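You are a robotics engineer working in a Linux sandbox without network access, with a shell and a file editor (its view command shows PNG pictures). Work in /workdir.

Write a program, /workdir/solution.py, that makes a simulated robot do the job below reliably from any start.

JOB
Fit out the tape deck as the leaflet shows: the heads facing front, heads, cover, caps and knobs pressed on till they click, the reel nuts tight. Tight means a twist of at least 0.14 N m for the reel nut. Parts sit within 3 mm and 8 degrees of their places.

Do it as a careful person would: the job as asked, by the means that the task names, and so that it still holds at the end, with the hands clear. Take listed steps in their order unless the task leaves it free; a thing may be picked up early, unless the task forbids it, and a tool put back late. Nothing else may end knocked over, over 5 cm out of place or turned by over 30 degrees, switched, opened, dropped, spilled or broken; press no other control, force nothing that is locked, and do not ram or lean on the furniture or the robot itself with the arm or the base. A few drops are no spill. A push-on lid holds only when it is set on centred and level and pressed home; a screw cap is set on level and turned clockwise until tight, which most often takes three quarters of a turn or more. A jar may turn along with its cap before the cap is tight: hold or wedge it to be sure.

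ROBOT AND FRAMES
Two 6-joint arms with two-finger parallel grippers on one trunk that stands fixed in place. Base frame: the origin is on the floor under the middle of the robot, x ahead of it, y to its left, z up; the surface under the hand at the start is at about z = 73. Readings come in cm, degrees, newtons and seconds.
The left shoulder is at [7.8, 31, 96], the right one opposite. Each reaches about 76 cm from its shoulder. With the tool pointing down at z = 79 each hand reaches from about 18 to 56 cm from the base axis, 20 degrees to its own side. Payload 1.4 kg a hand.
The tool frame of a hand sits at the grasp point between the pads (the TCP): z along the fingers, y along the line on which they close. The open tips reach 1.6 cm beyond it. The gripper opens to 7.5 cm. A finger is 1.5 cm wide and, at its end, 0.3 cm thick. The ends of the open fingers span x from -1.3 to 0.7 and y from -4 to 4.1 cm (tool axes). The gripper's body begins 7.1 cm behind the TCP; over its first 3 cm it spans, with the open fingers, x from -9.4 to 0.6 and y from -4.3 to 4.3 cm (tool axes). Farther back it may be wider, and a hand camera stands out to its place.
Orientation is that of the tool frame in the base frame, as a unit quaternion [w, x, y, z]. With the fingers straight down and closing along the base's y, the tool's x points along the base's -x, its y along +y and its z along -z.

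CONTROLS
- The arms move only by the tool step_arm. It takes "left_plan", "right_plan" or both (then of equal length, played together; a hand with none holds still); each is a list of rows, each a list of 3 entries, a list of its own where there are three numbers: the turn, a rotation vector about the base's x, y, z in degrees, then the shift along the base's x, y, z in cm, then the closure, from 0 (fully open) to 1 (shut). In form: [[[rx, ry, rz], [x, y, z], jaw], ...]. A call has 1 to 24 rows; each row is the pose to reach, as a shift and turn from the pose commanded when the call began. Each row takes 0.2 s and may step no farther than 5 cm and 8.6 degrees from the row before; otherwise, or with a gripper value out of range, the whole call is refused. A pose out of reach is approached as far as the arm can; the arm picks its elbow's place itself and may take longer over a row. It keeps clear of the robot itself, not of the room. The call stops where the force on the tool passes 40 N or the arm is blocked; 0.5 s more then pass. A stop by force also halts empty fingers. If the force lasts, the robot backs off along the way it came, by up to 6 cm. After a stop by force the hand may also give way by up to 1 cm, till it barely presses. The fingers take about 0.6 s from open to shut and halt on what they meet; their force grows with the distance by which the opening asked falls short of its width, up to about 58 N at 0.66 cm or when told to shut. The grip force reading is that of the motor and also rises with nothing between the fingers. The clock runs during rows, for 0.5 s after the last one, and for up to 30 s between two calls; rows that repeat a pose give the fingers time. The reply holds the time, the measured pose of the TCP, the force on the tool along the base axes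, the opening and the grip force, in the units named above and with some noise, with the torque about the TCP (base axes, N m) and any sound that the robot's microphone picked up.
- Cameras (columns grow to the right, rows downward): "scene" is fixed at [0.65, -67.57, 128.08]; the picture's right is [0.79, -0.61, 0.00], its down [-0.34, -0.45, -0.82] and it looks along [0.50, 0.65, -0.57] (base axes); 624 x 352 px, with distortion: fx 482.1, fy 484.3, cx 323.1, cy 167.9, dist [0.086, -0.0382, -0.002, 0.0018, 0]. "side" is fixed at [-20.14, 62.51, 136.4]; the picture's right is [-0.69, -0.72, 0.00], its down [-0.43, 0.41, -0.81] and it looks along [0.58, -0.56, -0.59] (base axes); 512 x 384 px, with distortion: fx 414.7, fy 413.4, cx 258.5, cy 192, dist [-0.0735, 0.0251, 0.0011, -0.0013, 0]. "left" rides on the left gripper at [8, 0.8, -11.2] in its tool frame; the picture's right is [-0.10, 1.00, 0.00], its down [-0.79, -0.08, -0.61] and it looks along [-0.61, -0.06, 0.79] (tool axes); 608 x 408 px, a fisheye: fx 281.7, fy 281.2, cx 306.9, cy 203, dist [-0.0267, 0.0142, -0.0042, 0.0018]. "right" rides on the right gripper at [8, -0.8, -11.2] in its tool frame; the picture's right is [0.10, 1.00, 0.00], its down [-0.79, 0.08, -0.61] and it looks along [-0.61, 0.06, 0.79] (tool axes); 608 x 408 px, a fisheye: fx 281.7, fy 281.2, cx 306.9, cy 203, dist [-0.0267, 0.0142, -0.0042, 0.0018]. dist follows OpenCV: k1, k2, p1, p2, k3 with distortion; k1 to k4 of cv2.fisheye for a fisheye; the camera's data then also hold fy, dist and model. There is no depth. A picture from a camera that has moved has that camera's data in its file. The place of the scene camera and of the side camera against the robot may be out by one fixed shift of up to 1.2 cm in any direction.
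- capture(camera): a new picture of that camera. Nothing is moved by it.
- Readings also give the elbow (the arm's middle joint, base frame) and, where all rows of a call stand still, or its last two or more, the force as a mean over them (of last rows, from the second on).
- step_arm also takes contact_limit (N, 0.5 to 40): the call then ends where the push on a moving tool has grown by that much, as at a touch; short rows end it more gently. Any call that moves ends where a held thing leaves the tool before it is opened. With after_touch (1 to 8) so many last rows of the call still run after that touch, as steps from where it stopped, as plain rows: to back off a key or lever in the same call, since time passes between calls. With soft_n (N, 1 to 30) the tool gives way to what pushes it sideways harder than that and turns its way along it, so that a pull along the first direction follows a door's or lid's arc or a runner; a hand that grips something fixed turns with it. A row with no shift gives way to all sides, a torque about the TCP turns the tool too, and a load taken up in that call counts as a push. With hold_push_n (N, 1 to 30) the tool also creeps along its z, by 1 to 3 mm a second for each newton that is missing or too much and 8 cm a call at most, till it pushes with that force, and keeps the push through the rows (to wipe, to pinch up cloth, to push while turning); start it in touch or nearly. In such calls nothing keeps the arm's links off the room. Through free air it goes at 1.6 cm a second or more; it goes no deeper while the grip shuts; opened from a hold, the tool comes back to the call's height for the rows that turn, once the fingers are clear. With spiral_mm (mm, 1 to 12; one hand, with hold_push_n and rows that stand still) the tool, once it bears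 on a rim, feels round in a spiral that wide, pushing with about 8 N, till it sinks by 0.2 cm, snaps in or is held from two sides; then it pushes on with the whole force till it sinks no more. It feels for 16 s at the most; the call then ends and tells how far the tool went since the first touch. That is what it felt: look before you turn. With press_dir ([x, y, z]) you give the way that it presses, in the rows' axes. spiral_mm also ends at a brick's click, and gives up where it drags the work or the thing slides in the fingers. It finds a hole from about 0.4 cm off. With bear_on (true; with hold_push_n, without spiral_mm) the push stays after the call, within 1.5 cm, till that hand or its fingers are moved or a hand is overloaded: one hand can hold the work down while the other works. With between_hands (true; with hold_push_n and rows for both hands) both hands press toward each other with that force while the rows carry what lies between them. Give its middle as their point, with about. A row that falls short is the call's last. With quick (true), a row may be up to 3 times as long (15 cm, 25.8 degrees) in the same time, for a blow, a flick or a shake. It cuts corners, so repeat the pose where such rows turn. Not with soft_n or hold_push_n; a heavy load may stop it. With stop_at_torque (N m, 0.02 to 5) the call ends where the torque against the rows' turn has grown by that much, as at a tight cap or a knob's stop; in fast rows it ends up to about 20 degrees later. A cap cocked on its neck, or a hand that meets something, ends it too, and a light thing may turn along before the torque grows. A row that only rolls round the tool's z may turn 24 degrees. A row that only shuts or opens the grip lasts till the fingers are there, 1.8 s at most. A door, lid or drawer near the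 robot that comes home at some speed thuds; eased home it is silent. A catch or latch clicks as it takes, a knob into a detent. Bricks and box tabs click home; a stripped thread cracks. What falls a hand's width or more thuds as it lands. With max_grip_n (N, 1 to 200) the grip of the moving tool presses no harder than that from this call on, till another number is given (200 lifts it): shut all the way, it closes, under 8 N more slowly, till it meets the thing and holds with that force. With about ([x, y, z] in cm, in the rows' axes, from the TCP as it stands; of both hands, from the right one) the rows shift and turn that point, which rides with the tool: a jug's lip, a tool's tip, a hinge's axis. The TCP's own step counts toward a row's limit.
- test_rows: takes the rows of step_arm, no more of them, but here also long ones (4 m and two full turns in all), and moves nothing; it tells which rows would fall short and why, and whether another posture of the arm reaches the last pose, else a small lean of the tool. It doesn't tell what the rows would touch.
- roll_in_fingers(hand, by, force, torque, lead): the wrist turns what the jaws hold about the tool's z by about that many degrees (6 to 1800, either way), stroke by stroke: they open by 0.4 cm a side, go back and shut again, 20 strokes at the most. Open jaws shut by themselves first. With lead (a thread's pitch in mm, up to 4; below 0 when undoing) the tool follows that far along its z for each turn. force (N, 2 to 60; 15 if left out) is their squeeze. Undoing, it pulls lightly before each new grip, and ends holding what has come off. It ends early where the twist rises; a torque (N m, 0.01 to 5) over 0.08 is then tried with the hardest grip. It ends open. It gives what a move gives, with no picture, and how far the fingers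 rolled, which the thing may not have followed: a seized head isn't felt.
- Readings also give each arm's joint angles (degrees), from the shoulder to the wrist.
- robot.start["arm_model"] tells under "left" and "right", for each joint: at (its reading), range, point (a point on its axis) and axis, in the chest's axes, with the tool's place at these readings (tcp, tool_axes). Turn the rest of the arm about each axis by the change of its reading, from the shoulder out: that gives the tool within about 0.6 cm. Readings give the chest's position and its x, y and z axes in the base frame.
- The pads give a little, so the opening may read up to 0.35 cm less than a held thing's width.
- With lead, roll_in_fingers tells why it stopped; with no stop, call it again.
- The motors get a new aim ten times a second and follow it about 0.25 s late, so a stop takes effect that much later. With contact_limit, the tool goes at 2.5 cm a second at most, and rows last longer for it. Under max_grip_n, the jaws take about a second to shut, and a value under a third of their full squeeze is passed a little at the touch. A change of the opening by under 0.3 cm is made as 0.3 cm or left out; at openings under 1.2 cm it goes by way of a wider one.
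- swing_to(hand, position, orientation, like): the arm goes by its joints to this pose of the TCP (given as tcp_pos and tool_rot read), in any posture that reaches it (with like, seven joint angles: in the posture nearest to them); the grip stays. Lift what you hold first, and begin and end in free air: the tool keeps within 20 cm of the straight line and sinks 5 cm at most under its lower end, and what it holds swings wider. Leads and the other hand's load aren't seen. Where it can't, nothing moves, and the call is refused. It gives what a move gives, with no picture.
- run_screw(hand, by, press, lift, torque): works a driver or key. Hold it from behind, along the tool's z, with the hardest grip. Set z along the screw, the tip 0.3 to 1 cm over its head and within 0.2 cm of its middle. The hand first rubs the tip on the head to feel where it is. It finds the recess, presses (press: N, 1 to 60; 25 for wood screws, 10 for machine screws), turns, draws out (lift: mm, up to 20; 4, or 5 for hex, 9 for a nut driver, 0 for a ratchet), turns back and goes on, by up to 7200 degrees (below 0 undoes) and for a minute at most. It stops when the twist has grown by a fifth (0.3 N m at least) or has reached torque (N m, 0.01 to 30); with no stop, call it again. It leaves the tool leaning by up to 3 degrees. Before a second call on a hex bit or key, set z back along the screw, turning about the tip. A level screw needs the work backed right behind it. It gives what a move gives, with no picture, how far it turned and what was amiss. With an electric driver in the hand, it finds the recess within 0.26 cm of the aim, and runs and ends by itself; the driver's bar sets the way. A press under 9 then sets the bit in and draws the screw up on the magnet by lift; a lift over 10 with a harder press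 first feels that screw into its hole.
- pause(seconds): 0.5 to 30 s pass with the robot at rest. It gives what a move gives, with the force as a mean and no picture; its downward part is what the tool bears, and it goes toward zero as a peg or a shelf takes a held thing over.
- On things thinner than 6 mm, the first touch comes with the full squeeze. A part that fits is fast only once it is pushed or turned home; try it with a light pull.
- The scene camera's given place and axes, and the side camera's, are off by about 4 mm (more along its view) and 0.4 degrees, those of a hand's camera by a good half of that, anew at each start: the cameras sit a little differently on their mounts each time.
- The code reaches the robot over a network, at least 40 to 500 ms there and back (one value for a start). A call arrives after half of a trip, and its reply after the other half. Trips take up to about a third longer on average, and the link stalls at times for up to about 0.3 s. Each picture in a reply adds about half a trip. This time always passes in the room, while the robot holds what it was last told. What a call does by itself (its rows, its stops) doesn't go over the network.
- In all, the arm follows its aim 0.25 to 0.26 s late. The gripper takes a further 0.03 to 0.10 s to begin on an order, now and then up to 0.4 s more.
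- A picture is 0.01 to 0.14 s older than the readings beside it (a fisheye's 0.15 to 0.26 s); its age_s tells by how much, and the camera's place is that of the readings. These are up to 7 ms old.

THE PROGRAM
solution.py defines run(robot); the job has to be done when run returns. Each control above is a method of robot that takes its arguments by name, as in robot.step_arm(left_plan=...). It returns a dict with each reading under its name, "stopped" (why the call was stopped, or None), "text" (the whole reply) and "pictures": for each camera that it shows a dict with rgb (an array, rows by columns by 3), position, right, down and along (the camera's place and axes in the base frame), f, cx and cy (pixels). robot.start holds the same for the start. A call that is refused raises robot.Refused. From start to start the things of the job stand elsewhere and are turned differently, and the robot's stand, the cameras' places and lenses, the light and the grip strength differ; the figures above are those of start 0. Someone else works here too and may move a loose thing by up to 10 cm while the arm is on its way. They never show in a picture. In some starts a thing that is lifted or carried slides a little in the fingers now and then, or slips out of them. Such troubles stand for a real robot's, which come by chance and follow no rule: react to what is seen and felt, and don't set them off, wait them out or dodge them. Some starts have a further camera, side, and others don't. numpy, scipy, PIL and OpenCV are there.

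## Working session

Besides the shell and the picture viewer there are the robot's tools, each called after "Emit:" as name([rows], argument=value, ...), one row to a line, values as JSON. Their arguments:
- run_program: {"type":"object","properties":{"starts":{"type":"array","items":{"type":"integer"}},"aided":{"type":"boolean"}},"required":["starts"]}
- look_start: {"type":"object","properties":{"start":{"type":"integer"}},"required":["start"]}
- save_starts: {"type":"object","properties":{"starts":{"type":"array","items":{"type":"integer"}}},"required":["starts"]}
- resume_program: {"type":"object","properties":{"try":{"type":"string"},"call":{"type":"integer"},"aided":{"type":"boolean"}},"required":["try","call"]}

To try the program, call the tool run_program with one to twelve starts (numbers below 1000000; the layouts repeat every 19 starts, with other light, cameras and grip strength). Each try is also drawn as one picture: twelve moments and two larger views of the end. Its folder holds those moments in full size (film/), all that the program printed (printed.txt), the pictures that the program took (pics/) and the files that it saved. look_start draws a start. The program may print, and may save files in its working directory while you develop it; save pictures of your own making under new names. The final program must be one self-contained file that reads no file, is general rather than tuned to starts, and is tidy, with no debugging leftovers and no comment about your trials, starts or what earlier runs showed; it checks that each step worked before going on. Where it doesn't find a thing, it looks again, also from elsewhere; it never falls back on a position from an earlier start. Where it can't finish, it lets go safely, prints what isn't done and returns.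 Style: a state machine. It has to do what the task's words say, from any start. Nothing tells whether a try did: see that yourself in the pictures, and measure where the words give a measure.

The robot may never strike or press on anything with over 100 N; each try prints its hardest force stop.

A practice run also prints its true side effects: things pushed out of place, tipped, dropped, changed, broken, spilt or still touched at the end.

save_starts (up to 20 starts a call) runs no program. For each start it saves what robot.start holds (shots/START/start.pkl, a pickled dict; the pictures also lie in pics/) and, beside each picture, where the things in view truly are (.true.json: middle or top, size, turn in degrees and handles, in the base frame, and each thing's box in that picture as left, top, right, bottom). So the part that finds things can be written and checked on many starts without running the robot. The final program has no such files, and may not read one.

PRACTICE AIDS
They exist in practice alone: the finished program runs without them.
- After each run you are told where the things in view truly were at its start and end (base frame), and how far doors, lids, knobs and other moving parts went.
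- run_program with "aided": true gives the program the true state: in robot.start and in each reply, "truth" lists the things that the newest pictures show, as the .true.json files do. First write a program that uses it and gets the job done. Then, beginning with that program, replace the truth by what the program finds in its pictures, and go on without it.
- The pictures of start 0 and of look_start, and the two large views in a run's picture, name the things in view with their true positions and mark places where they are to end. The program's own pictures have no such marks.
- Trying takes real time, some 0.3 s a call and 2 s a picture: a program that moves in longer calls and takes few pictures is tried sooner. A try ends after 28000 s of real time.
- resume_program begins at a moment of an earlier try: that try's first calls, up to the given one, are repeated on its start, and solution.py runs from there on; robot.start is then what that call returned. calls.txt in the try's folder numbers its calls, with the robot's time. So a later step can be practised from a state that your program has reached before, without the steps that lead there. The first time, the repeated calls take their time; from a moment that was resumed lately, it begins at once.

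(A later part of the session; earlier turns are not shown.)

```bash
cd /workdir && cat src/i_planning.py
```

```text
# ---------------------------------------------------------------------------------------------- room to move

# The table and the mat are sunk a little here, since the fingers have to come near them.
ROOM = Thing('room', Shape(blocks=[(*TABLE_X, *TABLE_Y, -5, TABLE_Z - 0.3), (*MAT.blocks[0, :2].ravel(), -5, -0.3),
                                   (-60, -52.0, -4, 40, -5, 90), (-60, -50.5, -4, 4, -5, 90), (-30, 30, 20, 40, -5, 27)], step=50), np.eye(4))
TRUNK = Shape([(5.5, 78, 101, 6, y) for y in (-30, 30)], [(-9, 16, -42, 42, 78, 88)], step=50)  # in the base frame
BULK = Shape(blocks=[(-9.4, 10.2, -4.3, 4.3, -24, -6), (-6.4, 0.7, -4.6, 4.6, -6, 1.5)], step=50)  # of a hand, in its tool's frame
REEL_ROOM = Shape([(6.6, -0.3, 1.9)], step=50)  # what is left to a reel on its stand, which tips at a touch
LOWEST_CORNERS = np.array([(0.7, 0, 1.55), (-0.45, 0, 1.55), (-9.4, 0, -6.6), (10.5, 0, -11.1)])


def balls(points, radius):
    points = np.reshape(points, (-1, 3))
    return np.c_[points, np.full(len(points), radius)]


def finger_balls():
    """Small balls along the faces of a finger whose inner face is at y = 0."""
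    parts = []
    for (a, b), step in zip(itertools.pairwise(np.array(FINGER)), (0.35, 0.7, 1.0)):
        for z, far, inner, outer in a + np.outer(spread(0, 1, step / (a[0] - b[0])), b - a):
            parts.append(balls(grid(spread(far, FINGER_NEAR, step), (inner, outer), (z,)), 0.25 * (step - 0.35)))
    return np.vstack(parts)


FINGER_BALLS = finger_balls()
PALM_BALLS = np.vstack([balls(grid(spread(-8.7, 0, 1.25), spread(-3.6, 3.6, 1.2), (-7.2, -8.4, -9.6)), 0.9),
                        balls(grid(spread(-2, 7.5, 1.0), (-0.6, 0.6), (-12.6,)), 1.0),
                        balls(grid((8.0, 9.5), (-1.3, 0, 1.3), (-12.1, -13.0)), 1.0), balls(grid((-4.4,), (0,), (-12, -14.5, -17)), 3.4)])


def arm_balls(arm, q, opening):
    """Balls that fill the hand and the forearm at some joint angles, as rows of a place in the world and a radius."""
    tool, points, _ = arm.calibration.frames(q)
    finger = FINGER_BALLS + (0, opening / 2, 0, 0)
    hand, wrist = np.vstack([finger, finger * (1, -1, 1, 1), PALM_BALLS]), apply(tool, (-4.4, 0, -16.6))
    return np.vstack([np.c_[apply(tool, hand[:, :3]), hand[:, 3]], balls(wrist + 5.5 * unit(points[4] - wrist), 3.8),
                      balls(points[3], 4.5), balls(np.linspace(points[2], points[3], 6), 3.5)])


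def clearance(filling, things, most=2.0):
    """The gap between a set of balls and the nearest of the things, up to a most."""
    for thing in things:
        near = filling[length(filling[:, :3] - thing.centre) < thing.shape.radius + filling[:, 3] + most]
        if len(near):
            most = min(most, (thing.distances(near[:, :3]) - near[:, 3]).min())
    return most


def obstacles(arm, *but):
    things = [t for t in arm.bench.things + arm.bench.unseen if t not in but]
    things = [Thing('reel', REEL_ROOM, t.pose) if t.kind is REELS and stand_under(t) else t for t in things]
    return things + [ROOM, Thing('trunk', TRUNK, arm.calibration.base())]


def other_hand(arm, lift=0.0):
    return [Thing('hand', BULK, pose(lift * EZ) @ other.tool) for other in arm.bench.arms if other is not arm]


def strain(arm, tools):
    """How awkward each of an array of tool poses is for an arm; infinite where it can't take it."""
    q, room = arm.calibration.joints(tools)
    wrist = np.degrees(q[:, 4:] - arm.calibration.kinematics.limits[4:].mean(1)) / (75, 130)
    return np.where(room > 1.5, np.interp(room, (1.5, 4, 10), (2.5, 0.7, 0)) + 0.7 * length(wrist) ** 2, np.inf)


def way_to(arm, tool, load=None):
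    """Joint angles through which the arm gets to a tool pose clear of all things, as low as may be, or None.

    The load is what the hand holds, as a thing whose pose is given in the tool's frame.
    """
    things, opening = obstacles(arm) + other_hand(arm), max(arm.opening, (1 - arm.closure) * FULL_OPENING)
    kinematics = arm.calibration.kinematics

    def gap(q):
        carried = [balls(apply(arm.calibration.frames(q)[0] @ load.pose, load.shape.skin), 0)] if load else []
        return clearance(np.vstack([arm_balls(arm, q, opening), *carried]), things)

    def raised(q, height):
        at, points, axes = kinematics.forward(q)
        slope = cross(axes[1], at[:3, 3] - points[1])[2]
        return tuple(np.clip(np.add(q, (0, height / slope, 0, 0, 0, 0)), *(kinematics.limits + (DEGREE, -DEGREE)).T))

    def margin(q, most):
        at = kinematics.forward(q)[0]
        return min([most] + [0.8 * free - 0.1 + 0.1 * most * length(difference(at, end) * LEVERS) for end, free in ends])

    @functools.cache
    def clear(a, b, most):
        steps = np.linspace(a, b, 2 + int(abs(np.subtract(b, a)).max() / (3.5 * DEGREE)))[1:]
        return all(gap(q) > margin(q, most) for q in [*steps[2::4], *steps])

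    start, goal = map(tuple, kinematics.solve([arm.reading, arm.calibration.reading(tool)])[0])
    ends = [(kinematics.forward(q)[0], gap(q)) for q in (start, goal)]
    rises = sorted(itertools.product((1, 4, 9, 15), repeat=2), key=sum)
    for way in [[goal]] + [[raised(start, a), raised(goal, b), goal] for a, b in rises]:
        if all(clear(a, b, 1.5) for a, b in reversed(list(itertools.pairwise([start, *way])))):
            return np.array(way)
    limits = kinematics.limits + np.outer((2, 2, 2, 2, 4, 2), (DEGREE, -DEGREE))
    limits[2, 0] = 35 * DEGREE
    ways = (explore(start, goal, limits, functools.partial(clear, most=most)) for most in (1.5, 0.6))
    return next((np.array(way) for way in ways if way), None)


def explore(start, goal, limits, clear):
    """Corners of a way between two sets of joint angles, found by growing a tree of clear steps from each; or None."""
    random, trees = np.random.default_rng(0), [{start: [start]}, {goal: [goal]}]
    for count in range(600):
        tree, other = trees[::1 if count % 2 else -1]
        root = list(tree)[random.integers(len(tree))]
        aim = np.array(next(iter(other))) - root
        step = random.normal(0, random.uniform(3, 14) * DEGREE, 6) * (0.7, 0.7, 1, 1.5, 1.5, 1.5) + aim * random.uniform(0, 0.5, 6) * (count % 3 > 0)
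        corner = tuple(np.clip(root + step, *limits.T))
        if clear(root, corner):
            tree[corner] = tree[root] + [corner]
            nearest = min(other, key=lambda q: length(np.subtract(q, corner)))
            if clear(corner, nearest):
                corners, way = (tree[corner] + other[nearest][::-1])[::1 if count % 2 else -1], [start]
                while way[-1] != goal:
                    ahead = corners[corners.index(way[-1]) + 1:]
                    way.append(next((q for q in ahead[:0:-1] if clear(way[-1], q)), ahead[0]))
                return way[1:]
    return None


def easiest(arm, tools, costs, opening, gap, things):
    """Those of an array of tool poses that an arm can take with a gap to the things, the cheapest first."""
    costs = costs + strain(arm, tools)
    for k in np.argsort(costs)[:200]:
        if np.isfinite(costs[k]) and clearance(arm_balls(arm, arm.calibration.joints(tools[k])[0][0], opening), things) > gap:
            yield tools[k]


def viewpoint(arm, place, distance, unlike=(), screens=(), slant=20):
    """A tool pose from which the arm's camera sees a place past some screens, and otherwise than from some eye points, or None."""
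    tools, costs, eye = [], [], arm.calibration.mount[:3, 3]
    for swivel, tilt, lean in itertools.product(range(-80, 81, 20), range(-30, 41, 10), (-25, 0, 25)):
        axes = hand_axes(heading(place - arm.foot) + swivel, tilt) @ turn(EX, lean)
        back = axes @ unit(np.array([0.33, 0, -1]))
        cost = ((angle_between(back, EZ) - slant) / 18) ** 2 + abs(lean) / 50
        cost += sum(4 * math.exp(-(angle_between(back, other - place) / 22) ** 2) for other in unlike)
        for farther in (0, 3, 6, 10, 15):
            tools.append(pose(place + (distance + farther) * back - axes @ eye, axes))
            costs.append(cost + 0.22 * farther)
    around = place + circle(0.9, 0, 1)[:, :3]
    clear = easiest(arm, np.array(tools), costs, FULL_OPENING, 1.6, obstacles(arm) + (other_hand(arm) + other_hand(arm, 4.0)) * bool(screens))
    rated = [(sum(t.hides(apply(tool, eye), around, 0.1).mean() for t in screens) + 0.005 * k, tool)
             for k, tool in zip(range(40 if screens else 1), clear)]
    return min([*rated, (0.7, None)], key=first)[1]


# ---------------------------------------------------------------------------------------------- planning grasps

PLAY = 0.8  # by how much the fingers open wider than a part, at the least
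SWEEP_ROOM = 0.5  # what the hand's body needs beside it to draw a head over its slot
RISE = 3.5  # how far hand and part move away from a place before they travel
BITES = [((0.1, 0, 1.05), 0.0), ((0.35, 0, 1.25), 0.15), ((0.1, 0, 1.5), 0.5), ((0.0, 0, 1.8), 1.3)]  # a part's middle in the tool's frame, and its cost


@dataclass
class Grasp:
    tool: np.ndarray  # in the part's frame
    width: float
    cost: float


def pinches(middle, closing, width, angles, cost=0.0):
    """Grasps that close along an axis through a point, from directions round that axis."""
    start = -EZ if closing[2] == 0 else EX
    axes = [turn(closing, angle) @ np.c_[cross(closing, start), closing, start] for angle in angles]
    return [Grasp(pose(middle - r @ bite, r), width, cost + extra) for r in axes for bite, extra in BITES]


@functools.cache
def grasps_of(kind):
    shape, all_round = kind.shape, range(0, 360, 10)
    if shape is REEL:
        return [Grasp(pose((-5.6, 0, 0.6), np.c_[side * EY, side * EZ, EX]), 1.2, 0.0) for side in (-1, 1)]
    if shape is HEAD:
        sides = [((0, 0, 0.95), EX, 1.96, 0.0), ((0, -0.2, 0.98), EY, 1.97, 0.4), ((0, 0, 0.655), EZ, 2.61, 1.0)]
        return [g for middle, axis, width, cost in sides for sign in (-1, 1) for g in pinches(middle, sign * axis, width, all_round, cost)]
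    if shape is COVER:
        return [g for sign in (-1, 1) for g in pinches((0, 0, 2.1), sign * EY, 3.18, all_round)]
    radius = shape.high[0]
    ends = [z for r, z0, z1, _, _ in shape.drums if r > radius - 0.05 for z in (z0, z1)]
    by_the_ends = [g for sign in (-1, 1) for g in pinches(shape.centre, sign * EZ, shape.high[2] - shape.low[2], (0,), 1.0)]
    return pinches((0, 0, (min(ends) + max(ends)) / 2), EY, 2 * radius, all_round) + by_the_ends


@dataclass
class Site:
    """A place where a part is or may be put, with the poses that are as good as one another there."""
    part: Thing
    rise: float = 0.0  # how far it has to go straight up to come free
    seat: 'Seat' = None
    tilts: tuple = (0,)  # of a reel
    drops: tuple = (0,)  # from how far above it may be let slide into place

    def __post_init__(self):
        kind, at = self.part.kind, self.part.pose
        spins = np.arange(0, 360, 5 if kind is REELS else 15) if kind.round else (0,)
        flips = (0, 180) if kind.reversible and not self.seat and kind is not REELS else (0,)
        choices = list(itertools.product(spins, flips, self.tilts, self.drops))
        self.poses = np.array([at @ pose(drop * EZ, turn(EZ, spin)) @ moved(np.eye(4), spin=flip * DEGREE * EX, about=kind.shape.centre)
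                               @ moved(np.eye(4), spin=tilt * DEGREE * EY, about=(0, 0, 0.6) if self.seat else (-STAND.high[0], 0, 0))
                               for spin, flip, tilt, drop in choices])
        self.costs = np.array([(tilt / 9) ** 2 * (4 if self.seat else 1) + 0.5 * drop for _, _, tilt, drop in choices])
        self.floor = at[2, 3] if at[2, 2] > 0.99 and self.rise else apply(at, kind.shape.skin)[:, 2].min()


@dataclass
class Stop:
    """How a hand stands at a site, and by which shifts it comes and goes there, empty and loaded."""
    site: Site
    pose: np.ndarray  # the part's
    tool: np.ndarray
    opening: float
    empty_way: list
    loaded_way: list
    cost: float


@dataclass
class Leg:
    """One carry of a part."""
    arm: Arm
    grasp: Grasp
    start: Stop
    end: Stop


def rough_costs(arm, site, grasps):
    """What each pose of a site (rows) with each grasp (columns) costs, but for the things around."""
    tools = site.poses[:, None] @ np.array([g.tool for g in grasps])
    costs, tools = np.full(tools.shape[:2], np.inf), tools.reshape(-1, 4, 4)
    if site.part.kind is REELS:  # a stretched arm is too unsteady to get its fingers round a reel's rim
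        extra = np.interp(arm.calibration.joints(tools)[0][:, 2] / DEGREE, (38, 55), (3.0, 0))
    else:
        heights = (tools[:, 2, :3] @ LOWEST_CORNERS.T + tools[:, 2, 3:]) - site.floor
        tilts = np.degrees(np.arctan2(-tools[:, 2, 0], -tools[:, 2, 2]))
        extra = np.interp(heights[:, :2].min(1), (0.15, 0.35), (0.8, 0)) + 3 * abs(tools[:, 2, 1]) + ((tilts - 12) / 50) ** 2
        extra += np.interp(tilts, (40, 60), (0, 3)) * (site.seat is not None and site.part.shape is HEAD)
        overhang = 2.5 if site.seat else 4.5 * (site.floor > PLATE_Z - 0.3)
        extra[(heights[:, :2].min(1) < 0.15) | (heights.min(1) < -overhang) | (abs(tools[:, 2, 1]) > 0.2)] = np.inf
    fit = np.isfinite(extra)
    if fit.any():
        costs.ravel()[fit] = extra[fit] + np.maximum(strain(arm, tools[fit]), 0.8 * strain(arm, pose(max(RISE, site.rise + 1) * EZ) @ tools[fit]))
    return costs + site.costs[:, None]


def tightness(gap):
    return np.interp(gap, (-0.2, 0.1, 0.3, 0.6), (7, 2, 0.6, 0), left=np.inf)


def stop_at(arm, site, at, grasp, part):
    """Works out the room that a hand has at a site where it holds the part at a pose, and its ways there."""
    tool, things, own = at @ grasp.tool, obstacles(arm, part), Thing(part.name, part.shape, at)
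    least, spare = (grasp.width + 1.75 * PLAY, 1.4) if part.kind is REELS and not site.seat else (grasp.width + PLAY, 0.8)

    def empty(shift, opening=least):
        return arm_balls(arm, arm.calibration.joints(pose(shift) @ tool)[0][0], opening)

    def loaded(shift):
        return np.vstack([empty(shift, grasp.width), balls(apply(at, part.shape.skin) + shift, 0)])

    def best(ways, filling, own):
        rated = []
        for way in ways:
            fillings = [filling(s) for a, b in itertools.pairwise([0 * EZ, *way]) for s in np.linspace(a, b, 4)[1:] if length(s) > 0.9]
            gaps = [min(clearance(filled, things, 0.6), clearance(filled, own, 0.4) + 0.25) for filled in fillings]
            cost = tightness(min(gaps)) + 0.3 * bool(rated) + 0.4 * max(strain(arm, np.array([pose(s) @ tool for s in way])).max() - here, 0)
            rated.append((cost, way))
            if cost < 0.7:
                break
        return min(rated, key=first)

    def gap_with(more):
        return min(clearance(empty(shift, least + more), things, 0.5) for shift in [0 * EZ, *empty_way[:-1]])

    hand = empty(0 * EZ)
    gap = clearance(hand, things)
    if site.seat and part.shape is HEAD:
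        gap = min(gap, clearance(hand[2 * len(FINGER_BALLS):], things) - SWEEP_ROOM)
    if gap < -0.2:
        return Stop(site, at, tool, 0, [], [], np.inf)
    things, here = [t for t in things if clearance(hand, [t], 9 + part.shape.radius) < 9 + part.shape.radius], strain(arm, tool)[0]
    slants = [[RISE * (EZ + 0.4 * side)] for side in (0 * EX, EX, -EX, -EY, EY)]
    back = unit(tool[:3, 2] * (-1, -1, 0))
    if part.kind is REELS:
        empty_cost, empty_way = best([[3 * back, 3 * back + RISE * EZ], [3 * back + EZ], [2 * back + 0.5 * EZ, 2.5 * back + RISE * EZ]], empty, [])
    else:
        empty_cost, empty_way = best([slants[0], [RISE * unit(EZ - 2 * tool[:3, 2])], *slants[1:]], empty, [own])
    if site.rise:
        loaded_cost, loaded_way = 0, [max(RISE * (site.seat is None), site.rise + 1) * EZ]
    else:
        loaded_cost, loaded_way = best(slants, loaded, [])
    wanted = min(gap, gap_with(0)) - 0.01
    wider = next((more for more in (spare, spare / 2) if gap_with(more) > wanted), 0)
    cost = max(tightness(gap), empty_cost, loaded_cost) + 0.3 * (spare - wider)
    return Stop(site, at, tool, min(least + wider, FULL_OPENING), empty_way, loaded_way, cost)


def route(arms, part, sites, shunned):
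    """The cheapest carries from the first site to the second, by way of any of the others, and their cost.

    Tool poses like the shunned ones, which have failed before, cost more.
    """
    grasps, stops = grasps_of(part.kind), {}
    costs = [np.array([rough_costs(arm, site, grasps) + 0.25 for arm in arms]) for site in sites]
    for site, cost in zip(sites[:2], costs):
        tools = site.poses[:, None] @ np.array([g.tool for g in grasps])
        for tool in shunned:
            cost += 1.5 * np.exp(-np.sum((tools - tool)[..., :3, :] ** 2 * (4, 4, 4, 0.1), axis=(2, 3)))
    least, own = np.array([c.min(1) for c in costs]), np.array([g.cost for g in grasps]) + 2.5
    for _ in range(500):
        to_go = np.where(np.arange(len(sites)) == 1, 0, np.inf)
        for _ in range(3 if len(sites) > 2 else 1):
            arrivals = least + to_go[:, None, None]
            departures = least + arrivals.min(0) + own
            to_go = np.minimum(to_go, departures.min((1, 2)))
        if not np.isfinite(to_go[0]):
            break
        keys, here = [], 0
        while here != 1 and len(keys) < 8:
            a, g = np.unravel_index(np.argmin(departures[here]), least.shape[1:])
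            there = np.argmin(arrivals[:, a, g])
            keys, here = keys + [(s, a, np.argmin(costs[s][a, :, g]), g) for s in (here, there)], there
        if here == 1 and all(key in stops for key in keys):
            return [Leg(arms[k[1]], grasps[k[3]], stops[k], stops[end]) for k, end in zip(keys[::2], keys[1::2])], to_go[0]
        for s, a, v, g in set(keys) - set(stops):
            stop = stops[s, a, v, g] = stop_at(arms[a], sites[s], sites[s].poses[v], grasps[g], part)
            costs[s][a, v, g] += stop.cost - 0.25
            least[s, a, g] = costs[s][a, :, g].min()
    return None, np.inf


def free_sites(bench, part, apart):
    """Sites on the mat and on the deck's plate, so far apart, where a part can be put down to be taken anew."""
    kind, size = part.kind, min(part.shape.high[:2])
    places = grid(spread(-40, 40, 1), spread(-12, 12, 1), (0,)).reshape(-1, 3)
    places[:, 2] = floor_heights(places, [bench.deck])
    things = [t for t in bench.things if t is not part]
    rims = abs(abs(apply(inverse(bench.deck.pose), places)[:, :2]) - DECK.high[:2])
    free = np.min([t.distances(places + 1.3 * EZ) if t is not bench.deck else POSTS_ONLY.distances(apply(inverse(t.pose), places + 1.3 * EZ))
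                   for t in things], axis=0)
    free = np.minimum(free, np.where(places[:, 2] > 0, rims.min(1) + 1.5, bench.deck.distances(places)))
    spots = []
    for k in np.argsort(-free):
        if free[k] > size + 2 and len(spots) < 72 / apart and all(length(places[k] - other) > apart for other in spots):
            spots.append(places[k])
    undersides = {HEAD: (EX, -EX, EY), COVER: (-EZ, EY)}.get(part.shape, (-EZ,) + (EX,) * int(abs(part.pose[2, 2]) < 0.5 or part.pose[2, 2] < 0 and not kind.reversible))
    sites = []
    for spot, underside in itertools.product(spots, undersides):
        for direction in (0,) if kind.round and underside[2] else range(0, 360, 30):
            lying = Thing(part.name, part.shape, resting(part.shape, underside, spot, spot[2], direction), kind)
            skin = apply(lying.pose, part.shape.skin)
            if (floor_heights(skin, [bench.deck]) == spot[2]).all() and clearance(balls(skin + 1.5 * EZ, 0), things) > 1:
                sites.append(Site(lying))
    return sites


def site_of(part):
    """The site where a loose part is."""
    return Site(part, rise=(3.5 if part.kind is REELS else 1.0) * bool(stand_under(part)), tilts=(2, 5, 8, 11, 14) if part.kind is REELS else (0,))


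def pull_for(bench, part, goal):
    """The shift along the mat that best frees an upright part which stands too near a reel to be taken well; else None."""
    def carries(shift):
        return route(bench.arms, part, [Site(Thing(part.name, part.shape, pose(shift) @ part.pose, part.kind)), goal], [])

    away = min([(part.centre - t.centre) * (1, 1, 0) for t in bench.parts if t.kind is REELS], key=length, default=99 * EX)
    if length(away) > 11.5 or part.pose[2, 2] < 0.99:
        return None
    legs, cost = carries(0 * EX)
    if legs and legs[0].start.cost < 1.2:
        return None
    skin, things = apply(part.pose, part.shape.skin) + 0.2 * EZ, [t for t in bench.things if t is not part]
    shifts = [far * turn(EZ, angle) @ unit(away) for angle in range(-60, 61, 30) for far in (2.3, 3.5)]
    shifts = [shift for shift in shifts if clearance(balls(skin + np.array([[0.5 * shift], [shift]]), 0), things) > 0.7]
    return min([(cost - 1, None)] + [(carries(shift)[1] + 0.1 * length(shift), shift) for shift in shifts], key=first)[1]


def touch_pose(arm, part, point, pull=0 * EX):
    """A tool pose in which the shut fingers' lowest edge is on a point of a part's top, with room for a pull; or None."""
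    choices, things = list(itertools.product(range(0, 360, 15), range(20, 51, 5))), obstacles(arm, part)
    tools = np.array([pose(point + 0.4 * EZ, hand_axes(*choice)) @ pose(-LOWEST_CORNERS[0]) for choice in choices])
    for tool in easiest(arm, tools, [tilt / 40 for _, tilt in choices], 0, 0.5, things):
        if list(easiest(arm, (pose(pull) @ tool)[None], 0, 0, 0.5, things)):
            return pose(-0.4 * EZ) @ tool
    return None


def plan(bench, part, start, goal, shunned):
    """The carries that take a part from one site to another, or None."""
    legs, cost = route(bench.arms, part, [start, goal], shunned)
    for apart, too_dear in ((6, 7), (2, 20)):
        if cost > too_dear and part.kind is not REELS:
            legs, cost = min((legs, cost), route(bench.arms, part, [start, goal, *free_sites(bench, part, apart)], shunned), key=lambda found: found[1])
    note('plan', part.name, round(cost, 1), [(l.arm.side, l.grasp.width, describe(l.start), describe(l.end)) for l in legs or []])  # dev
    return legs


# ---------------------------------------------------------------------------------------------- the leaflet

@dataclass(eq=False)
class Seat:
    """Where a part belongs on the deck."""
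    name: str
    kind: Kind
    place: tuple  # x, y and z in the deck's frame
    entry: float  # how far above that the part meets its post or slot
    clicks: bool = False
    done: bool = False

    def pose(self, bench):
        return bench.deck.pose @ pose(self.place)

    def site(self, bench):
        options = dict(tilts=(0, 2, 4), drops=(0.2, 0.7, 1.2)) if self.kind is REELS else {}
        return Site(Thing(self.name, self.kind.shape, self.pose(bench), self.kind), self.entry, self, **options)


def leaflet():
    """The steps in their order; within a step the order is free."""
    sides, roller_posts = ('left', 'right'), {'pinch': PINCH_POST, 'left guide': GUIDE_POSTS[0], 'right guide': GUIDE_POSTS[1]}
    return [[Seat(kind.name, kind, (*slot, 0.8), 0.65, True) for kind, slot in zip(HEADS, SLOTS)],
            [Seat('capstan sleeve', SLEEVES, (*CAPSTAN, 0.4), 1.8)],
            [Seat(f'{name} roller', PINCH_ROLLERS if name == 'pinch' else GUIDE_ROLLERS, (*post, 0.3 if name == 'pinch' else 0.4), 2.8)
             for name, post in roller_posts.items()],
            [Seat(f'cap of the {name} roller', CAPS, (*post, 2.05), 1.15, True) for name, post in roller_posts.items()],
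            [Seat('head cover', COVERS, (*SLOTS[1], 0), 1.8, True)],
            [Seat(f'knob {k + 1}', KNOBS, (*post, 0.4), 1.1, True) for k, post in enumerate(KNOB_POSTS)],
            [Seat(f'{side} reel table', REEL_TABLES, (*at, 0.3), 4.4) for side, at in zip(sides, SPINDLES)],
            [Seat(f'{name} reel', REELS, (*at, 1.9), 2.8) for name, at in zip(('full', 'empty'), SPINDLES)],
            [Seat(f'{side} reel nut', NUTS, (*at, 3.1), 1.6) for side, at in zip(sides, SPINDLES)]]
```

```bash
cd /workdir && sed -n 243,475p src/j_job.py
```

```text
            note('   tape', [(r.centre, tape_on(r, views)) for r in self.loose(REELS)])  # dev
            self.full_reel = max(self.loose(REELS), key=lambda reel: tape_on(reel, views))

    def face(self, cover, views):
        """Makes sure which side of the cover is the open one, if need be with more views of it."""
        things, more = [t for t in self.bench.things if t is not cover], []
        for _ in range(3):
            if abs(wall_seen(cover, views + more, things)) < 0.6:
                more += self.view_of(cover.centre, 22, more, 40)
        note('   wall', wall_seen(cover, views + more, things), len(more))  # dev
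        if wall_seen(cover, views + more, things) < 0:
            cover.pose = cover.pose @ pose(0 * EZ, turn(EZ, 180))

    def admit(self, part, least_sight):
        """Takes a part as known if it shows well enough and there is room for it."""
        admitted = part.sight > least_sight and lacking(part.kind, self.bench.parts) > 0 and not clashes(part, self.bench.things)
        self.bench.parts += filter(None, (part, stand_under(part))) if admitted else []
        return admitted

    def choose(self):
        """Takes the next seat in the leaflet's order, and the part for it."""
        open_seats = next(filter(None, ([seat for seat in step if not seat.done] for step in self.steps)), None)
        if not open_seats:
            return State.FINISH
        # A head that has fallen over needs the hand to lie low beside its slot, so it goes in before its neighbours.
        seat = min(open_seats, key=lambda s: not (s.kind in HEADS and any(p.pose[2, 2] < 0.9 for p in self.loose(s.kind))))
        if seat is not self.seat:
            self.seat, self.shunned, self.setbacks, self.tries, self.tight = seat, [], 0, 0, False
        seats, parts = [s for s in open_seats if s.kind is seat.kind], self.loose(seat.kind)
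        if len(parts) < len(seats):
            self.count_try(2, 'was not found')
            return State.FIND
        order = min(itertools.permutations(parts), key=lambda o: sum(length(p.centre - s.pose(self.bench)[:3, 3]) ** 2 for p, s in zip(o, seats)))
        self.part = self.full_reel if len(seats) == 2 and self.full_reel in parts else order[seats.index(seat)]
        return State.PLAN

    def plan(self):
        goal = self.seat.site(self.bench)
        self.pull = pull_for(self.bench, self.part, goal) if self.part.kind is REEL_TABLES and self.tries < 2 else None
        if self.pull is not None:
            return State.DRAG
        legs = plan(self.bench, self.part, site_of(self.part), goal, self.shunned)
        if not legs:
            self.lose(self.part, self.part.centre)
            raise Trouble(f'no way was found to take the {self.part.name}')
        self.leg = legs[0]
        return State.PICK

    # ------------------------------------------------------------------------------------------ taking and putting down

    def confirm(self, views):
        """Updates the part's pose from views, and tells whether it and the parts around are still there."""
        at, seen = track(self.part, views, self.others())
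        note('   track', at[:3, 3] - self.part.pose[:3, 3], np.degrees(difference(at, self.part.pose)[3:]), seen)  # dev
        gone = [p for p in self.bench.parts if p.kind not in (None, HOLDERS) and p not in self.seated and p is not self.part
                and self.searches < 8 and views and views[0].placed and is_gone(p, views[0], self.bench.things)]
        if seen < 0.5 * self.part.kind.plain:
            gone.append(self.part)
        else:
            self.part.pose = at
        for part in gone:
            note('   GONE', part.name, part.centre)  # dev
            self.lose(part, part.centre)
        return not gone

    def still_there(self, arm):
        """Like confirm, with a look from where an arm is unless that is too flat."""
        flat = slant_of(arm, arm.tool, self.part.centre) > FLAT
        return self.confirm(self.view_of(self.part.centre, 18 + self.part.shape.radius) if flat else [arm.look()])

    def drag(self):
        """Draws a reel table out from beside a reel, with a corner of the shut fingers in its bore."""
        part, before, self.tries = self.part, self.part.centre, self.tries + 1
        arm = min(self.bench.arms, key=lambda a: length(a.foot - before))
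        tool = self.hover_over(arm, apply(part.pose, part.shape.high[2] * EZ), self.pull)
        if not self.confirm([arm.look()]):
            return State.FIND
        tool = pose((part.centre - before) * (1, 1, 0)) @ tool
        arm.move(pose(0.5 * EZ) @ tool, pace=0.4)
        arm.settle(pose(0.5 * EZ) @ tool, 0.12, 2)
        arm.move(pose(-0.6 * EZ) @ tool, pose(self.pull - 0.6 * EZ) @ tool, pace=0.15)
        note('   dragged', self.pull, apply(arm.tool, LOWEST_CORNERS[0]) - apply(tool, LOWEST_CORNERS[0]), arm.felt('ft_force'), arm.sounds)  # dev
        part.pose = pose((arm.tool - tool)[:3, 3] * (1, 1, 0)) @ part.pose
        self.shift(arm, [RISE * EZ], pace=0.4)
        return State.PLAN if self.still_there(arm) else State.FIND

    def pick(self):
        arm, part, stop, grasp = self.arm, self.part, self.leg.start, self.leg.grasp
        planned, above = part.pose, pose(stop.empty_way[-1]) @ stop.tool
        low = slant_of(arm, above, part.centre) > FLAT or part.kind is REELS
        if low and not self.confirm(self.view_of(part.centre, 20 + part.shape.radius)):
            return State.FIND
        arm.set_opening(stop.opening)
        self.travel(arm, part.pose @ inverse(planned) @ above)
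        view = arm.look()
        if not low and not self.confirm([view]):
            return State.FIND
        motion = part.pose @ inverse(planned)
        if length(difference(part.pose, planned) * (1, 1, 1, 3, 3, 3)) > 0.5:
            return State.PLAN
        tool, at = motion @ stop.tool, motion @ stop.pose
        way = [pose(step) @ tool for step in [*stop.empty_way[-2::-1], 0.45 * stop.empty_way[0]]]
        arm.move(*way, pace=0.5)
        arm.settle(way[-1], 0.2, 1)
        arm.move(tool, pace=0.25)
        note('   down', apply(arm.tool, TIP) - apply(tool, TIP), arm.felt('ft_force'), arm.reply['stopped'])  # dev
        if arm.miss(tool, TIP) < 0.6:
            arm.settle(tool, 0.15, 2)
        if arm.miss(tool, TIP) < 0.4:
            grip = inverse(arm.tool) @ at
            arm.open_to(0, max_grip_n=10 if part.kind is REELS else self.squeeze())
            note('   shut', arm.opening, grasp.width, apply(arm.tool, TIP) - apply(tool, TIP))  # dev
            if -0.25 - 0.08 * grasp.width < arm.opening - grasp.width < (0.6 if part.kind is REELS else 0.2):
                return self.lift(grip)
        self.shunned.append(stop.tool)
        arm.open_to(stop.opening)
        self.shift(arm, stop.empty_way, pace=0.5)
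        self.lose(part, part.centre)
        raise Trouble(f'the fingers did not get hold of the {part.name}')

    def squeeze(self):
        return 200 if self.part.shape in (HEAD, REEL) else 40 if self.seat.clicks else 25

    def lift(self, grip):
        """Takes the part up, with its pose in the fingers as they have centred and squared it."""
        arm, part, nominal = self.arm, self.part, inverse(self.leg.grasp.tool)
        grip = moved(grip, spin=rotation_vector(align(grip[:3, :3] @ self.leg.grasp.tool[:3, 1], EY)), about=apply(grip, part.shape.centre))
        self.grip = pose(EY * (apply(nominal, part.shape.centre) - apply(grip, part.shape.centre))) @ grip
        self.bench.parts.remove(part)
        self.attempts, self.dipped, self.grip_fits = 0, [], []
        from_below = slant_of(arm, arm.tool, part.centre) > 85
        if part.kind is not REELS and not from_below:
            self.fit_grip(arm.picture(), 0.15, 0.03)
        self.shift(arm, self.leg.start.loaded_way, pace=0.4, max_grip_n=self.squeeze())
        self.feel_grip()
        if part.kind is not REELS and from_below:
            self.fit_grip(arm.picture(), 0.1, 0.3, 0.8)
        return State.ENTER if self.leg.end.site.seat else State.PUT_DOWN

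    def fit_grip(self, view, level, upright, slide=0.0):
        """Fits the part's pose in the fingers to the hand's own view, given how far it may be off level, upright and sliding down."""
        shape, own, down = self.part.shape, view.in_hand(), unit(-view.tool[2, :3] * (1, 0, 1))
        ahead, things = cross(EY, down), [Thing(t.name, t.shape, inverse(view.tool) @ t.pose) for t in self.others()]

        def best_shift(grip, level, rise, step):
            shifts = grid(spread(-level, level, step), spread(-rise, slide, step)).reshape(-1, 2) @ (ahead, down)
            scores = support(shape, grip, [own], things, shifts, 0.7) - 0.05 * length(shifts)
            return scores.max(), grip, shifts[np.argmax(scores)]

        score, grip, shift = best_shift(self.grip, level, upright * (upright > 0.1), 0.05)
        if score < 0.27 and shape is not REEL:
            pitches = np.union1d(range(-70, 71, 7), range(-12, 13, 2) if shape is COVER else ())
            pitched = [moved(grip, spin=pitch * DEGREE * EY, about=apply(grip, shape.centre)) for pitch in pitches]
            score, grip, shift = max((max(1.5 * score + 0.05, 0.3), grip, shift), *[best_shift(at, 0.4, 0.4, 0.1) for at in pitched], key=first)
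            note('   pitched', score, np.degrees(difference(grip, self.grip)[4]), shift)  # dev
        leaning = self.leg.start.pose[2, :3].max() < 0.995
        freedom = freedom_of([level * ahead, upright * down, 0.02 * EY], [(3 if leaning else 1) * EY])
        grip = refine(shape, pose(shift) @ grip, [own], freedom, things, expected=pose(shift - (shift @ ahead).clip(-level, level) * ahead) @ grip)
        note('   grip', (grip[:3, 3] - self.grip[:3, 3]) @ np.array([ahead, EY, down]).T, np.degrees(difference(grip, self.grip)[4]), support(shape, grip, [own], things))  # dev
        self.grip_fits.append(support(shape, grip, [own], things)[0])
        if self.grip_fits[-1] > 0.12:
            self.grip = grip

    def most_slide(self):
        """How far the part can slide down between the fingers before it is out of them."""
        return 1.8 if self.part.shape is COVER else 1.1

    def askew(self):
        """Whether the part has turned too far in the fingers."""
        return angle_between(self.grip[:3, 2], self.leg.grasp.tool[2, :3]) > MOST_ASKEW

    def ill_held(self):
        """Whether the part has turned or slid so far in the fingers, or shows so unlike before, that it has to be taken anew."""
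        centre = self.part.shape.centre
        slid = length(apply(self.grip, centre) - apply(inverse(self.leg.grasp.tool), centre))
        changed = max(self.grip_fits) > 0.35 and self.grip_fits[-1] < 0.15
        return self.part.kind is not REELS and (self.askew() or slid > MOST_SLID or changed)

    def holding_at(self, at):
        """The tool's pose that has the held part at a pose or, where the hand has to keep the planned axes, at least its nose."""
        tool = at @ inverse(self.grip)
        if self.part.kind is REELS or self.askew() or not np.isfinite(strain(self.arm, tool)[0]):
            axes = (at @ self.leg.grasp.tool)[:3, :3]
            return pose(apply(at, self.nose) - axes @ apply(self.grip, self.nose), axes)
        return tool

    def let_go(self, stop):
        arm = self.arm
        self.part.pose, self.grip = arm.tool @ self.grip, None
        self.bench.parts.append(self.part)
        arm.open_to(stop.opening)
        self.shift(arm, stop.empty_way, pace=0.4)
        if self.watcher:
            self.park(self.watcher)

    def put_down(self, stop=None):
        """Sets the part down to take it anew."""
        arm, stop = self.arm, stop or self.leg.end
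        self.travel(arm, self.holding_at(pose(stop.loaded_way[-1]) @ stop.pose))
        self.fit_grip(arm.look(self.held()), 0.04, 0.08, self.most_slide())
        arm.move(self.holding_at(pose(0.3 * stop.loaded_way[0]) @ stop.pose), pace=0.5)
        arm.move(self.holding_at(pose(-0.12 * EZ) @ stop.pose), pace=0.2)
        self.feel_grip()
        self.let_go(stop)
        self.part.pose = stop.pose
        return State.PLAN if self.still_there(arm) else State.FIND

    # ------------------------------------------------------------------------------------------ fitting

    @property
    def nose(self):
        """The point of the part that goes first onto its post or into its slot."""
        return self.part.shape.low[2] * EZ

    def goal(self, height, offset=(0, 0, 0), lean=(0, 0, 0)):
        """The tool's pose with the part's nose so high over its seat, shifted and leaning (degrees) in the deck's axes."""
        seat = self.seat.pose(self.bench)
        at = pose(apply(seat, self.nose) - self.leg.end.pose[:3, :3] @ self.nose, self.leg.end.pose[:3, :3] if self.part.kind.round else seat[:3, :3])
        return self.holding_at(moved(at, seat[:3, :3] @ offset + height * EZ, seat[:3, :3] @ np.radians(lean), apply(seat, self.nose)))

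    def over_seat(self):
        """Where the held part's nose is from its seated place, in the deck's axes."""
        return apply(inverse(self.seat.pose(self.bench)) @ self.arm.tool @ self.grip, self.nose) - self.nose

    def post_watcher(self):
        """Brings the other hand's camera to where it sees the held part from above."""
        other = self.other_than(self.arm)
        place = apply(self.arm.tool @ self.grip, self.part.shape.high[2] * EZ) + 0.1 * EZ
        tool = viewpoint(other, place, 19 + 0.5 * self.part.shape.radius, screens=[Thing('hand', hand_at(self.arm.opening, True), self.arm.tool)])
        if tool is not None:
            other.set_opening(FULL_OPENING)
            self.travel(other, tool)
            self.watcher = other
```

```bash
cd /workdir && cat src/g_arm.py; cat /tmp/d1.py; cat dev/build.py; cat dev/dv.py
```

```text
# ---------------------------------------------------------------------------------------------- the arms

ROW_SHIFT, ROW_TURN, JOINT_STEP, MOST_ROWS = 4.6, 8.0, 12.0, 24
JOINT_STIFFNESS = np.array([300, 300, 300, 48, 48, 20])  # N m per radian


def rows_for(way):
    return max(length(way[:3]) / ROW_SHIFT, length(way[3:]) / DEGREE / ROW_TURN)


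def camera_pose(picture):
    return pose(picture['position'], square_axes([picture['right'], picture['down'], picture['along']]))


def hand_axes(direction, tilt):
    """The tool's axes with the fingers closing level and pointing down, but tilted toward a heading."""
    return turn(EZ, direction) @ turn(EY, -tilt) @ np.diag([-1.0, 1.0, -1.0])


class Arm:
    """One arm with its camera. It takes and gives true poses in the world."""

    def __init__(self, robot, side, bench):
        start = robot.start
        self.robot, self.side, self.bench = robot, side, bench
        self.closure, self.hand_side = 0.0, 1 if side == 'left' else -1
        self.sounds, self.parked = '', False
        self.note(start)
        self.aim = self.reading
        kinematics = Kinematics(start['arm_model'][side], pose(start['chest position'], square_axes(start['chest axes'])))
        self.calibration = Calibration(kinematics, inverse(self.reading) @ camera_pose(start['pictures'][side]))

    def note(self, reply):
        w, x, y, z = reply[f'{self.side}_tool_rot']
        self.reading = pose(reply[f'{self.side}_tcp_pos'], Rotation.from_quat([x, y, z, w]).as_matrix())
        self.opening, self.reply = reply[f'{self.side}_gripper_width'], reply
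        self.sounds += str(reply.get('heard') or '')

    @property
    def tool(self):
        return self.calibration.tool(self.reading)

    @property
    def foot(self):
        return apply(self.calibration.base(), self.calibration.kinematics.points[0])

    @property
    def stretched(self):
        """Whether the elbow is so straight that the joints' friction may read as a collision."""
        return self.calibration.kinematics.solve(self.reading)[0][0, 2] < 35 * DEGREE

    def felt(self, name):
        """The force or the torque on the tool in the world's axes."""
        return self.calibration.base()[:3, :3] @ self.reply[f'{self.side}_{name}']

    def pressing(self, tool, point, force):
        """The pose to aim at so that the soft joints push with a force (N) at a point while the tool stays at a pose."""
        _, points, axes = self.calibration.frames(self.calibration.joints(tool)[0][0])
        levers = cross(axes, point - points)
        give = levers @ force / 100 / JOINT_STIFFNESS
        return moved(tool, give @ levers, give @ axes, point)

    def play(self, rows, **options):
        """Plays rows of shifts and rotation vectors (radians) in the base frame."""
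        plan = [[np.degrees(row[3:]).round(3).tolist(), row[:3].round(3).tolist(), float(self.closure)] for row in rows]
        self.note(self.robot.step_arm(**{f'{self.side}_plan': plan}, **options))
        return self.reply

    def follow(self, path, origin, **options):
        """Plays a path of readings, in as few calls as may be, as rows that count from an origin."""
        while path:
            rows = np.array([difference(p, origin) for p in path[:MOST_ROWS]])
            jumps = np.nonzero(length(np.diff(rows[:, 3:], axis=0)) > 8.5 * DEGREE)[0]
            count = jumps[0] + 1 if len(jumps) else len(rows)
            reply = self.play(rows[:count], **options)
            if reply['stopped'] or 'out of reach' in reply['text']:
                self.aim = self.reading
                return False
            self.aim = origin = path[count - 1]
            path = path[count:]
        return True

    def move(self, *tools, pace=1.0, steady=False, wait=False, **options):
        """Moves in straight lines through true poses, if wanted after waiting for the fingers.

        The rows count from where the arm reads, which makes up for its lag; if steady, from where it last aimed.
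        """
        path = [self.aim if steady else self.reading]
        for reading in map(self.calibration.reading, tools):
            way, last = difference(reading, path[-1]), path[-1]
            count = math.ceil(max(rows_for(way), 0.01) / pace)
            path += [moved(last, *np.split(way * (k + 1) / count, 2)) for k in range(count)]
        return self.follow(path[not wait:], path[0], **options)

    def swing(self, way):
        """Moves through sets of joint angles with each joint turning evenly between them, so that none meets its end."""
        kinematics = self.calibration.kinematics
        corners = [kinematics.solve(self.reading)[0][0], *way]
        path = []
        for a, b in zip(corners, corners[1:]):
            fine = [kinematics.forward(a + (b - a) * f)[0] for f in np.linspace(0, 1, 17)]
            least = abs(b - a).max() / 16 / (JOINT_STEP * DEGREE) + 1e-6
            cost = np.cumsum([0] + [max(least, rows_for(difference(q, p))) for p, q in itertools.pairwise(fine)])
            shares = np.interp(np.linspace(0, cost[-1], math.ceil(cost[-1] * 1.03) + 1)[1:], cost, np.linspace(0, 1, 17))
            path += [kinematics.forward(a + (b - a) * f)[0] for f in shares]
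        return self.follow(path + path[-1:], self.reading)

    def miss(self, tool, points):
        """How far the worst of some points in the tool's frame is from where a pose of the tool would have it."""
        return np.max(length(apply(self.tool, points) - apply(tool, points)))

    def settle(self, tool, tolerance, tries, points=TIP):
        """Corrects what the soft joints leave over."""
        for _ in range(tries):
            if self.miss(tool, points) > tolerance:
                self.move(tool)

    def set_opening(self, opening):
        """Sets the opening that the fingers take with the next move."""
        self.closure = float(np.clip(1 - opening / FULL_OPENING, 0, 1))

    def open_to(self, opening, **options):
        self.set_opening(opening)
        self.play([np.zeros(6)], **options)

    def picture(self):
        """A view from where the camera is believed to be."""
        tool = self.tool
        time.sleep(0.2)  # a picture is a little older than the call that takes it
        return View(self.robot.capture(camera=self.side)['pictures'][self.side], tool @ self.calibration.mount, tool, hand_at(self.opening))

    def look(self, more=(), loaded=False):
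        """A view, put in its place by the marks on mat and deck if it shows enough of them past the things and some more.

        An arm that presses on something bends, so nothing is learnt about it then.
        """
        bench, calibration = self.bench, self.calibration
        doubt = calibration.doubt(self.reading) + loaded * 4 * calibration.SCATTER
        for _ in range(2):
            view = self.picture()
            fix = locate_surely(view, doubt, bench.things + list(more), bench.deck.pose, bench.deck_doubt)
            view.placed, view.trusted = fix.sound(), fix.sound() or fix.on_mat[1] + fix.on_deck[1] < 60
            if view.trusted:
                break
        note('   look', self.side, view.placed, fix.on_mat, fix.on_deck, difference(fix.camera @ inverse(calibration.mount) @ pose(TIP), view.tool @ pose(TIP))[:3])  # dev
        if view.placed:
            view.camera, view.tool = fix.camera, fix.camera @ inverse(calibration.mount)
            bench.deck.pose, bench.deck_doubt = fix.deck, fix.deck_doubt + DECK_DRIFT
            if not loaded:
                calibration.learn(self.reading, fix.camera, fix.information)
        balance(view, bench.things + list(more))
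        return view

    def find_bearings(self):
        """Finds the camera's mount, the deck and, for the first arm, the mat, from where the open hand is."""
        bench, calibration = self.bench, self.calibration
        calibration.restart(np.eye(4))
        view = self.picture()
        mount, share = fit_mount(view, calibration.mount, self.opening)
        if share > 0.55:
            calibration.mount, view.camera = mount, view.tool @ mount
        fix = find_deck(view, calibration.doubt(self.reading))
        if fix is None:
            return False
        if bench.deck is None:
            view.camera, view.tool = fix.camera, fix.camera @ inverse(calibration.mount)
            bench.deck = Thing('deck', DECK, inverse(find_mat(view, fix.deck)) @ fix.deck)
        stand = bench.deck.pose @ inverse(fix.deck)
        turned = np.kron(np.eye(2), stand[:3, :3])
        calibration.restart(stand)
        calibration.learn(self.reading, stand @ fix.camera, turned @ fix.information @ turned.T)
        return True


DECK_DRIFT = np.diag([0.02, 0.02, 0.03 * DEGREE]) ** 2


class Bench:
    """What is known of the things on the table."""

    def __init__(self):
        self.deck, self.deck_doubt = None, np.diag([0.2, 0.2, 0.5 * DEGREE]) ** 2
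        self.parts, self.arms = [], []
        self.unseen = []  # where there may be things that aren't known yet

    @property
    def things(self):
        return [self.deck] + self.parts
import sys; sys.path.insert(0,'/workdir/dev')
from blind import *
def hook(job,G):
    def pick(s):
        arm,stop=s.arm,s.leg.start; print(stop.empty_way,stop.opening)
        for sh in [stop.empty_way[1],stop.empty_way[0],.5*stop.empty_way[0],0*EZ]:
            t=pose(sh)@stop.tool; q,room=arm.calibration.joints(t); F=arm_balls(arm,q[0],stop.opening)
            print(np.degrees(q[0]).round(),room.round(1),[(th.name,round(clearance(F,[th]),2),int(np.argmin(th.distances(F[:,:3])-F[:,3]))-len(F)) for th in obstacles(arm,s.part) if clearance(F,[th])<1])
        raise Hopeless('x')
    Job.pick=pick
go(12,1,lambda s:s[7:],hook)
import glob,sys,re
src=''.join(open(f).read() for f in sorted(glob.glob('/workdir/src/[a-z]_*.py')))
src=''.join(l for l in src.splitlines(True) if not l.rstrip().endswith('# dev'))
out=sys.argv[1] if len(sys.argv)>1 else '/workdir/solution.py'
compile(src,out,'exec'); open(out,'w').write(src); print(out,len(src.splitlines()),'lines; longest',max(map(len,src.splitlines())))
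"""helpers to look into a recorded run"""
import sys; sys.path.insert(0,'/workdir/dev')
import runner,lib,cv2,numpy as np
from mont import mont
m=runner.module(lambda *a:print(*map(runner.fmt,a))); globals().update({k:v for k,v in vars(m).items() if not k.startswith('__')})
class Replay:
    class Refused(Exception): pass
    def __init__(s,run,n): s.c=lib.calls(run); s.n=n; s.start=lib.unpack(s.c[0][2])
    def __getattr__(s,name):
        def call(**kw):
            s.n+=1; assert s.c[s.n][0]==name,(s.n,name,s.c[s.n][0]); return lib.unpack(s.c[s.n][2])
        return call
def job_at(run,n):
    """the job at the last checkpoint at or before call n, with a replaying robot"""
    k,name,data=[c for c in runner.checkpoints(run) if c[0]<=n][-1]; r=Replay(run,k); job,_=runner.loads(m,data,r); job.state=m.State[name]; return job
def view_at(run,n,job=None):
    """job, arm and the (model-placed) view of capture n"""
    job=job or job_at(run,n-1); r=job.robot; o=r.c[n][2]; side=r.c[n][1]['camera']
    for a in job.bench.arms:
        last=[c[2] for c in r.c[:n] if f'{a.side}_plan' in c[1]]
        if last: a.note(last[-1])
    arm=[a for a in job.bench.arms if a.side==side][0]; r.n=n-1
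    return job,arm,arm.picture()
def img(v): return v.colour[...,::-1].clip(0,255).astype('u1').copy()
def dots(im,px,col,k=2):
    for x,y in px:
        if np.isfinite(x) and abs(x)<2000 and abs(y)<2000: cv2.circle(im,(int(round((x+.5)*k-.5)),int(round((y+.5)*k-.5))),1,col,-1)
def big(v,k=2,gain=1.): return cv2.resize((img(v)*float(gain)).clip(0,255).astype('u1'),None,fx=k,fy=k,interpolation=cv2.INTER_CUBIC)
def crop(v,c,h,n=260,things=(),gain=1.):
    z=unit(c-v.eye); x=unit(cross(z,EZ)); y=cross(z,x); g=np.linspace(-h,h,n)
    im=(sample(v.colour,v.pixels(c+g[None,:,None]*x+g[:,None,None]*y))[...,::-1]*gain).clip(0,255).astype('u1').copy()
    for t in things:
        P=seen_edges(t.shape,t.pose,v,())[:,:3]-v.eye; P=P*(length(c-v.eye)/(P@z))[:,None]
        for a,b in zip(P@x,P@y): cv2.circle(im,(int((a+h)/2/h*(n-1)),int((b+h)/2/h*(n-1))),1,(0,255,0),-1)
    return im
class Halt(Exception): pass
def upto(run,n):
    """replays the job up to just before call n"""
    job=job_at(run,n-1); r=job.robot; real=Replay.__getattr__
    def ga(s,name):
        f=real(s,name)
        def g(**kw):
            if s.n==n-1: raise Halt
            return f(**kw)
        return g
    Replay.__getattr__=ga; nt=m.note; m.note=lambda *a:None
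    try:
        while True: job.state=getattr(job,job.state.value)()
    except Halt: pass
    Replay.__getattr__=real; m.note=nt; return job
```

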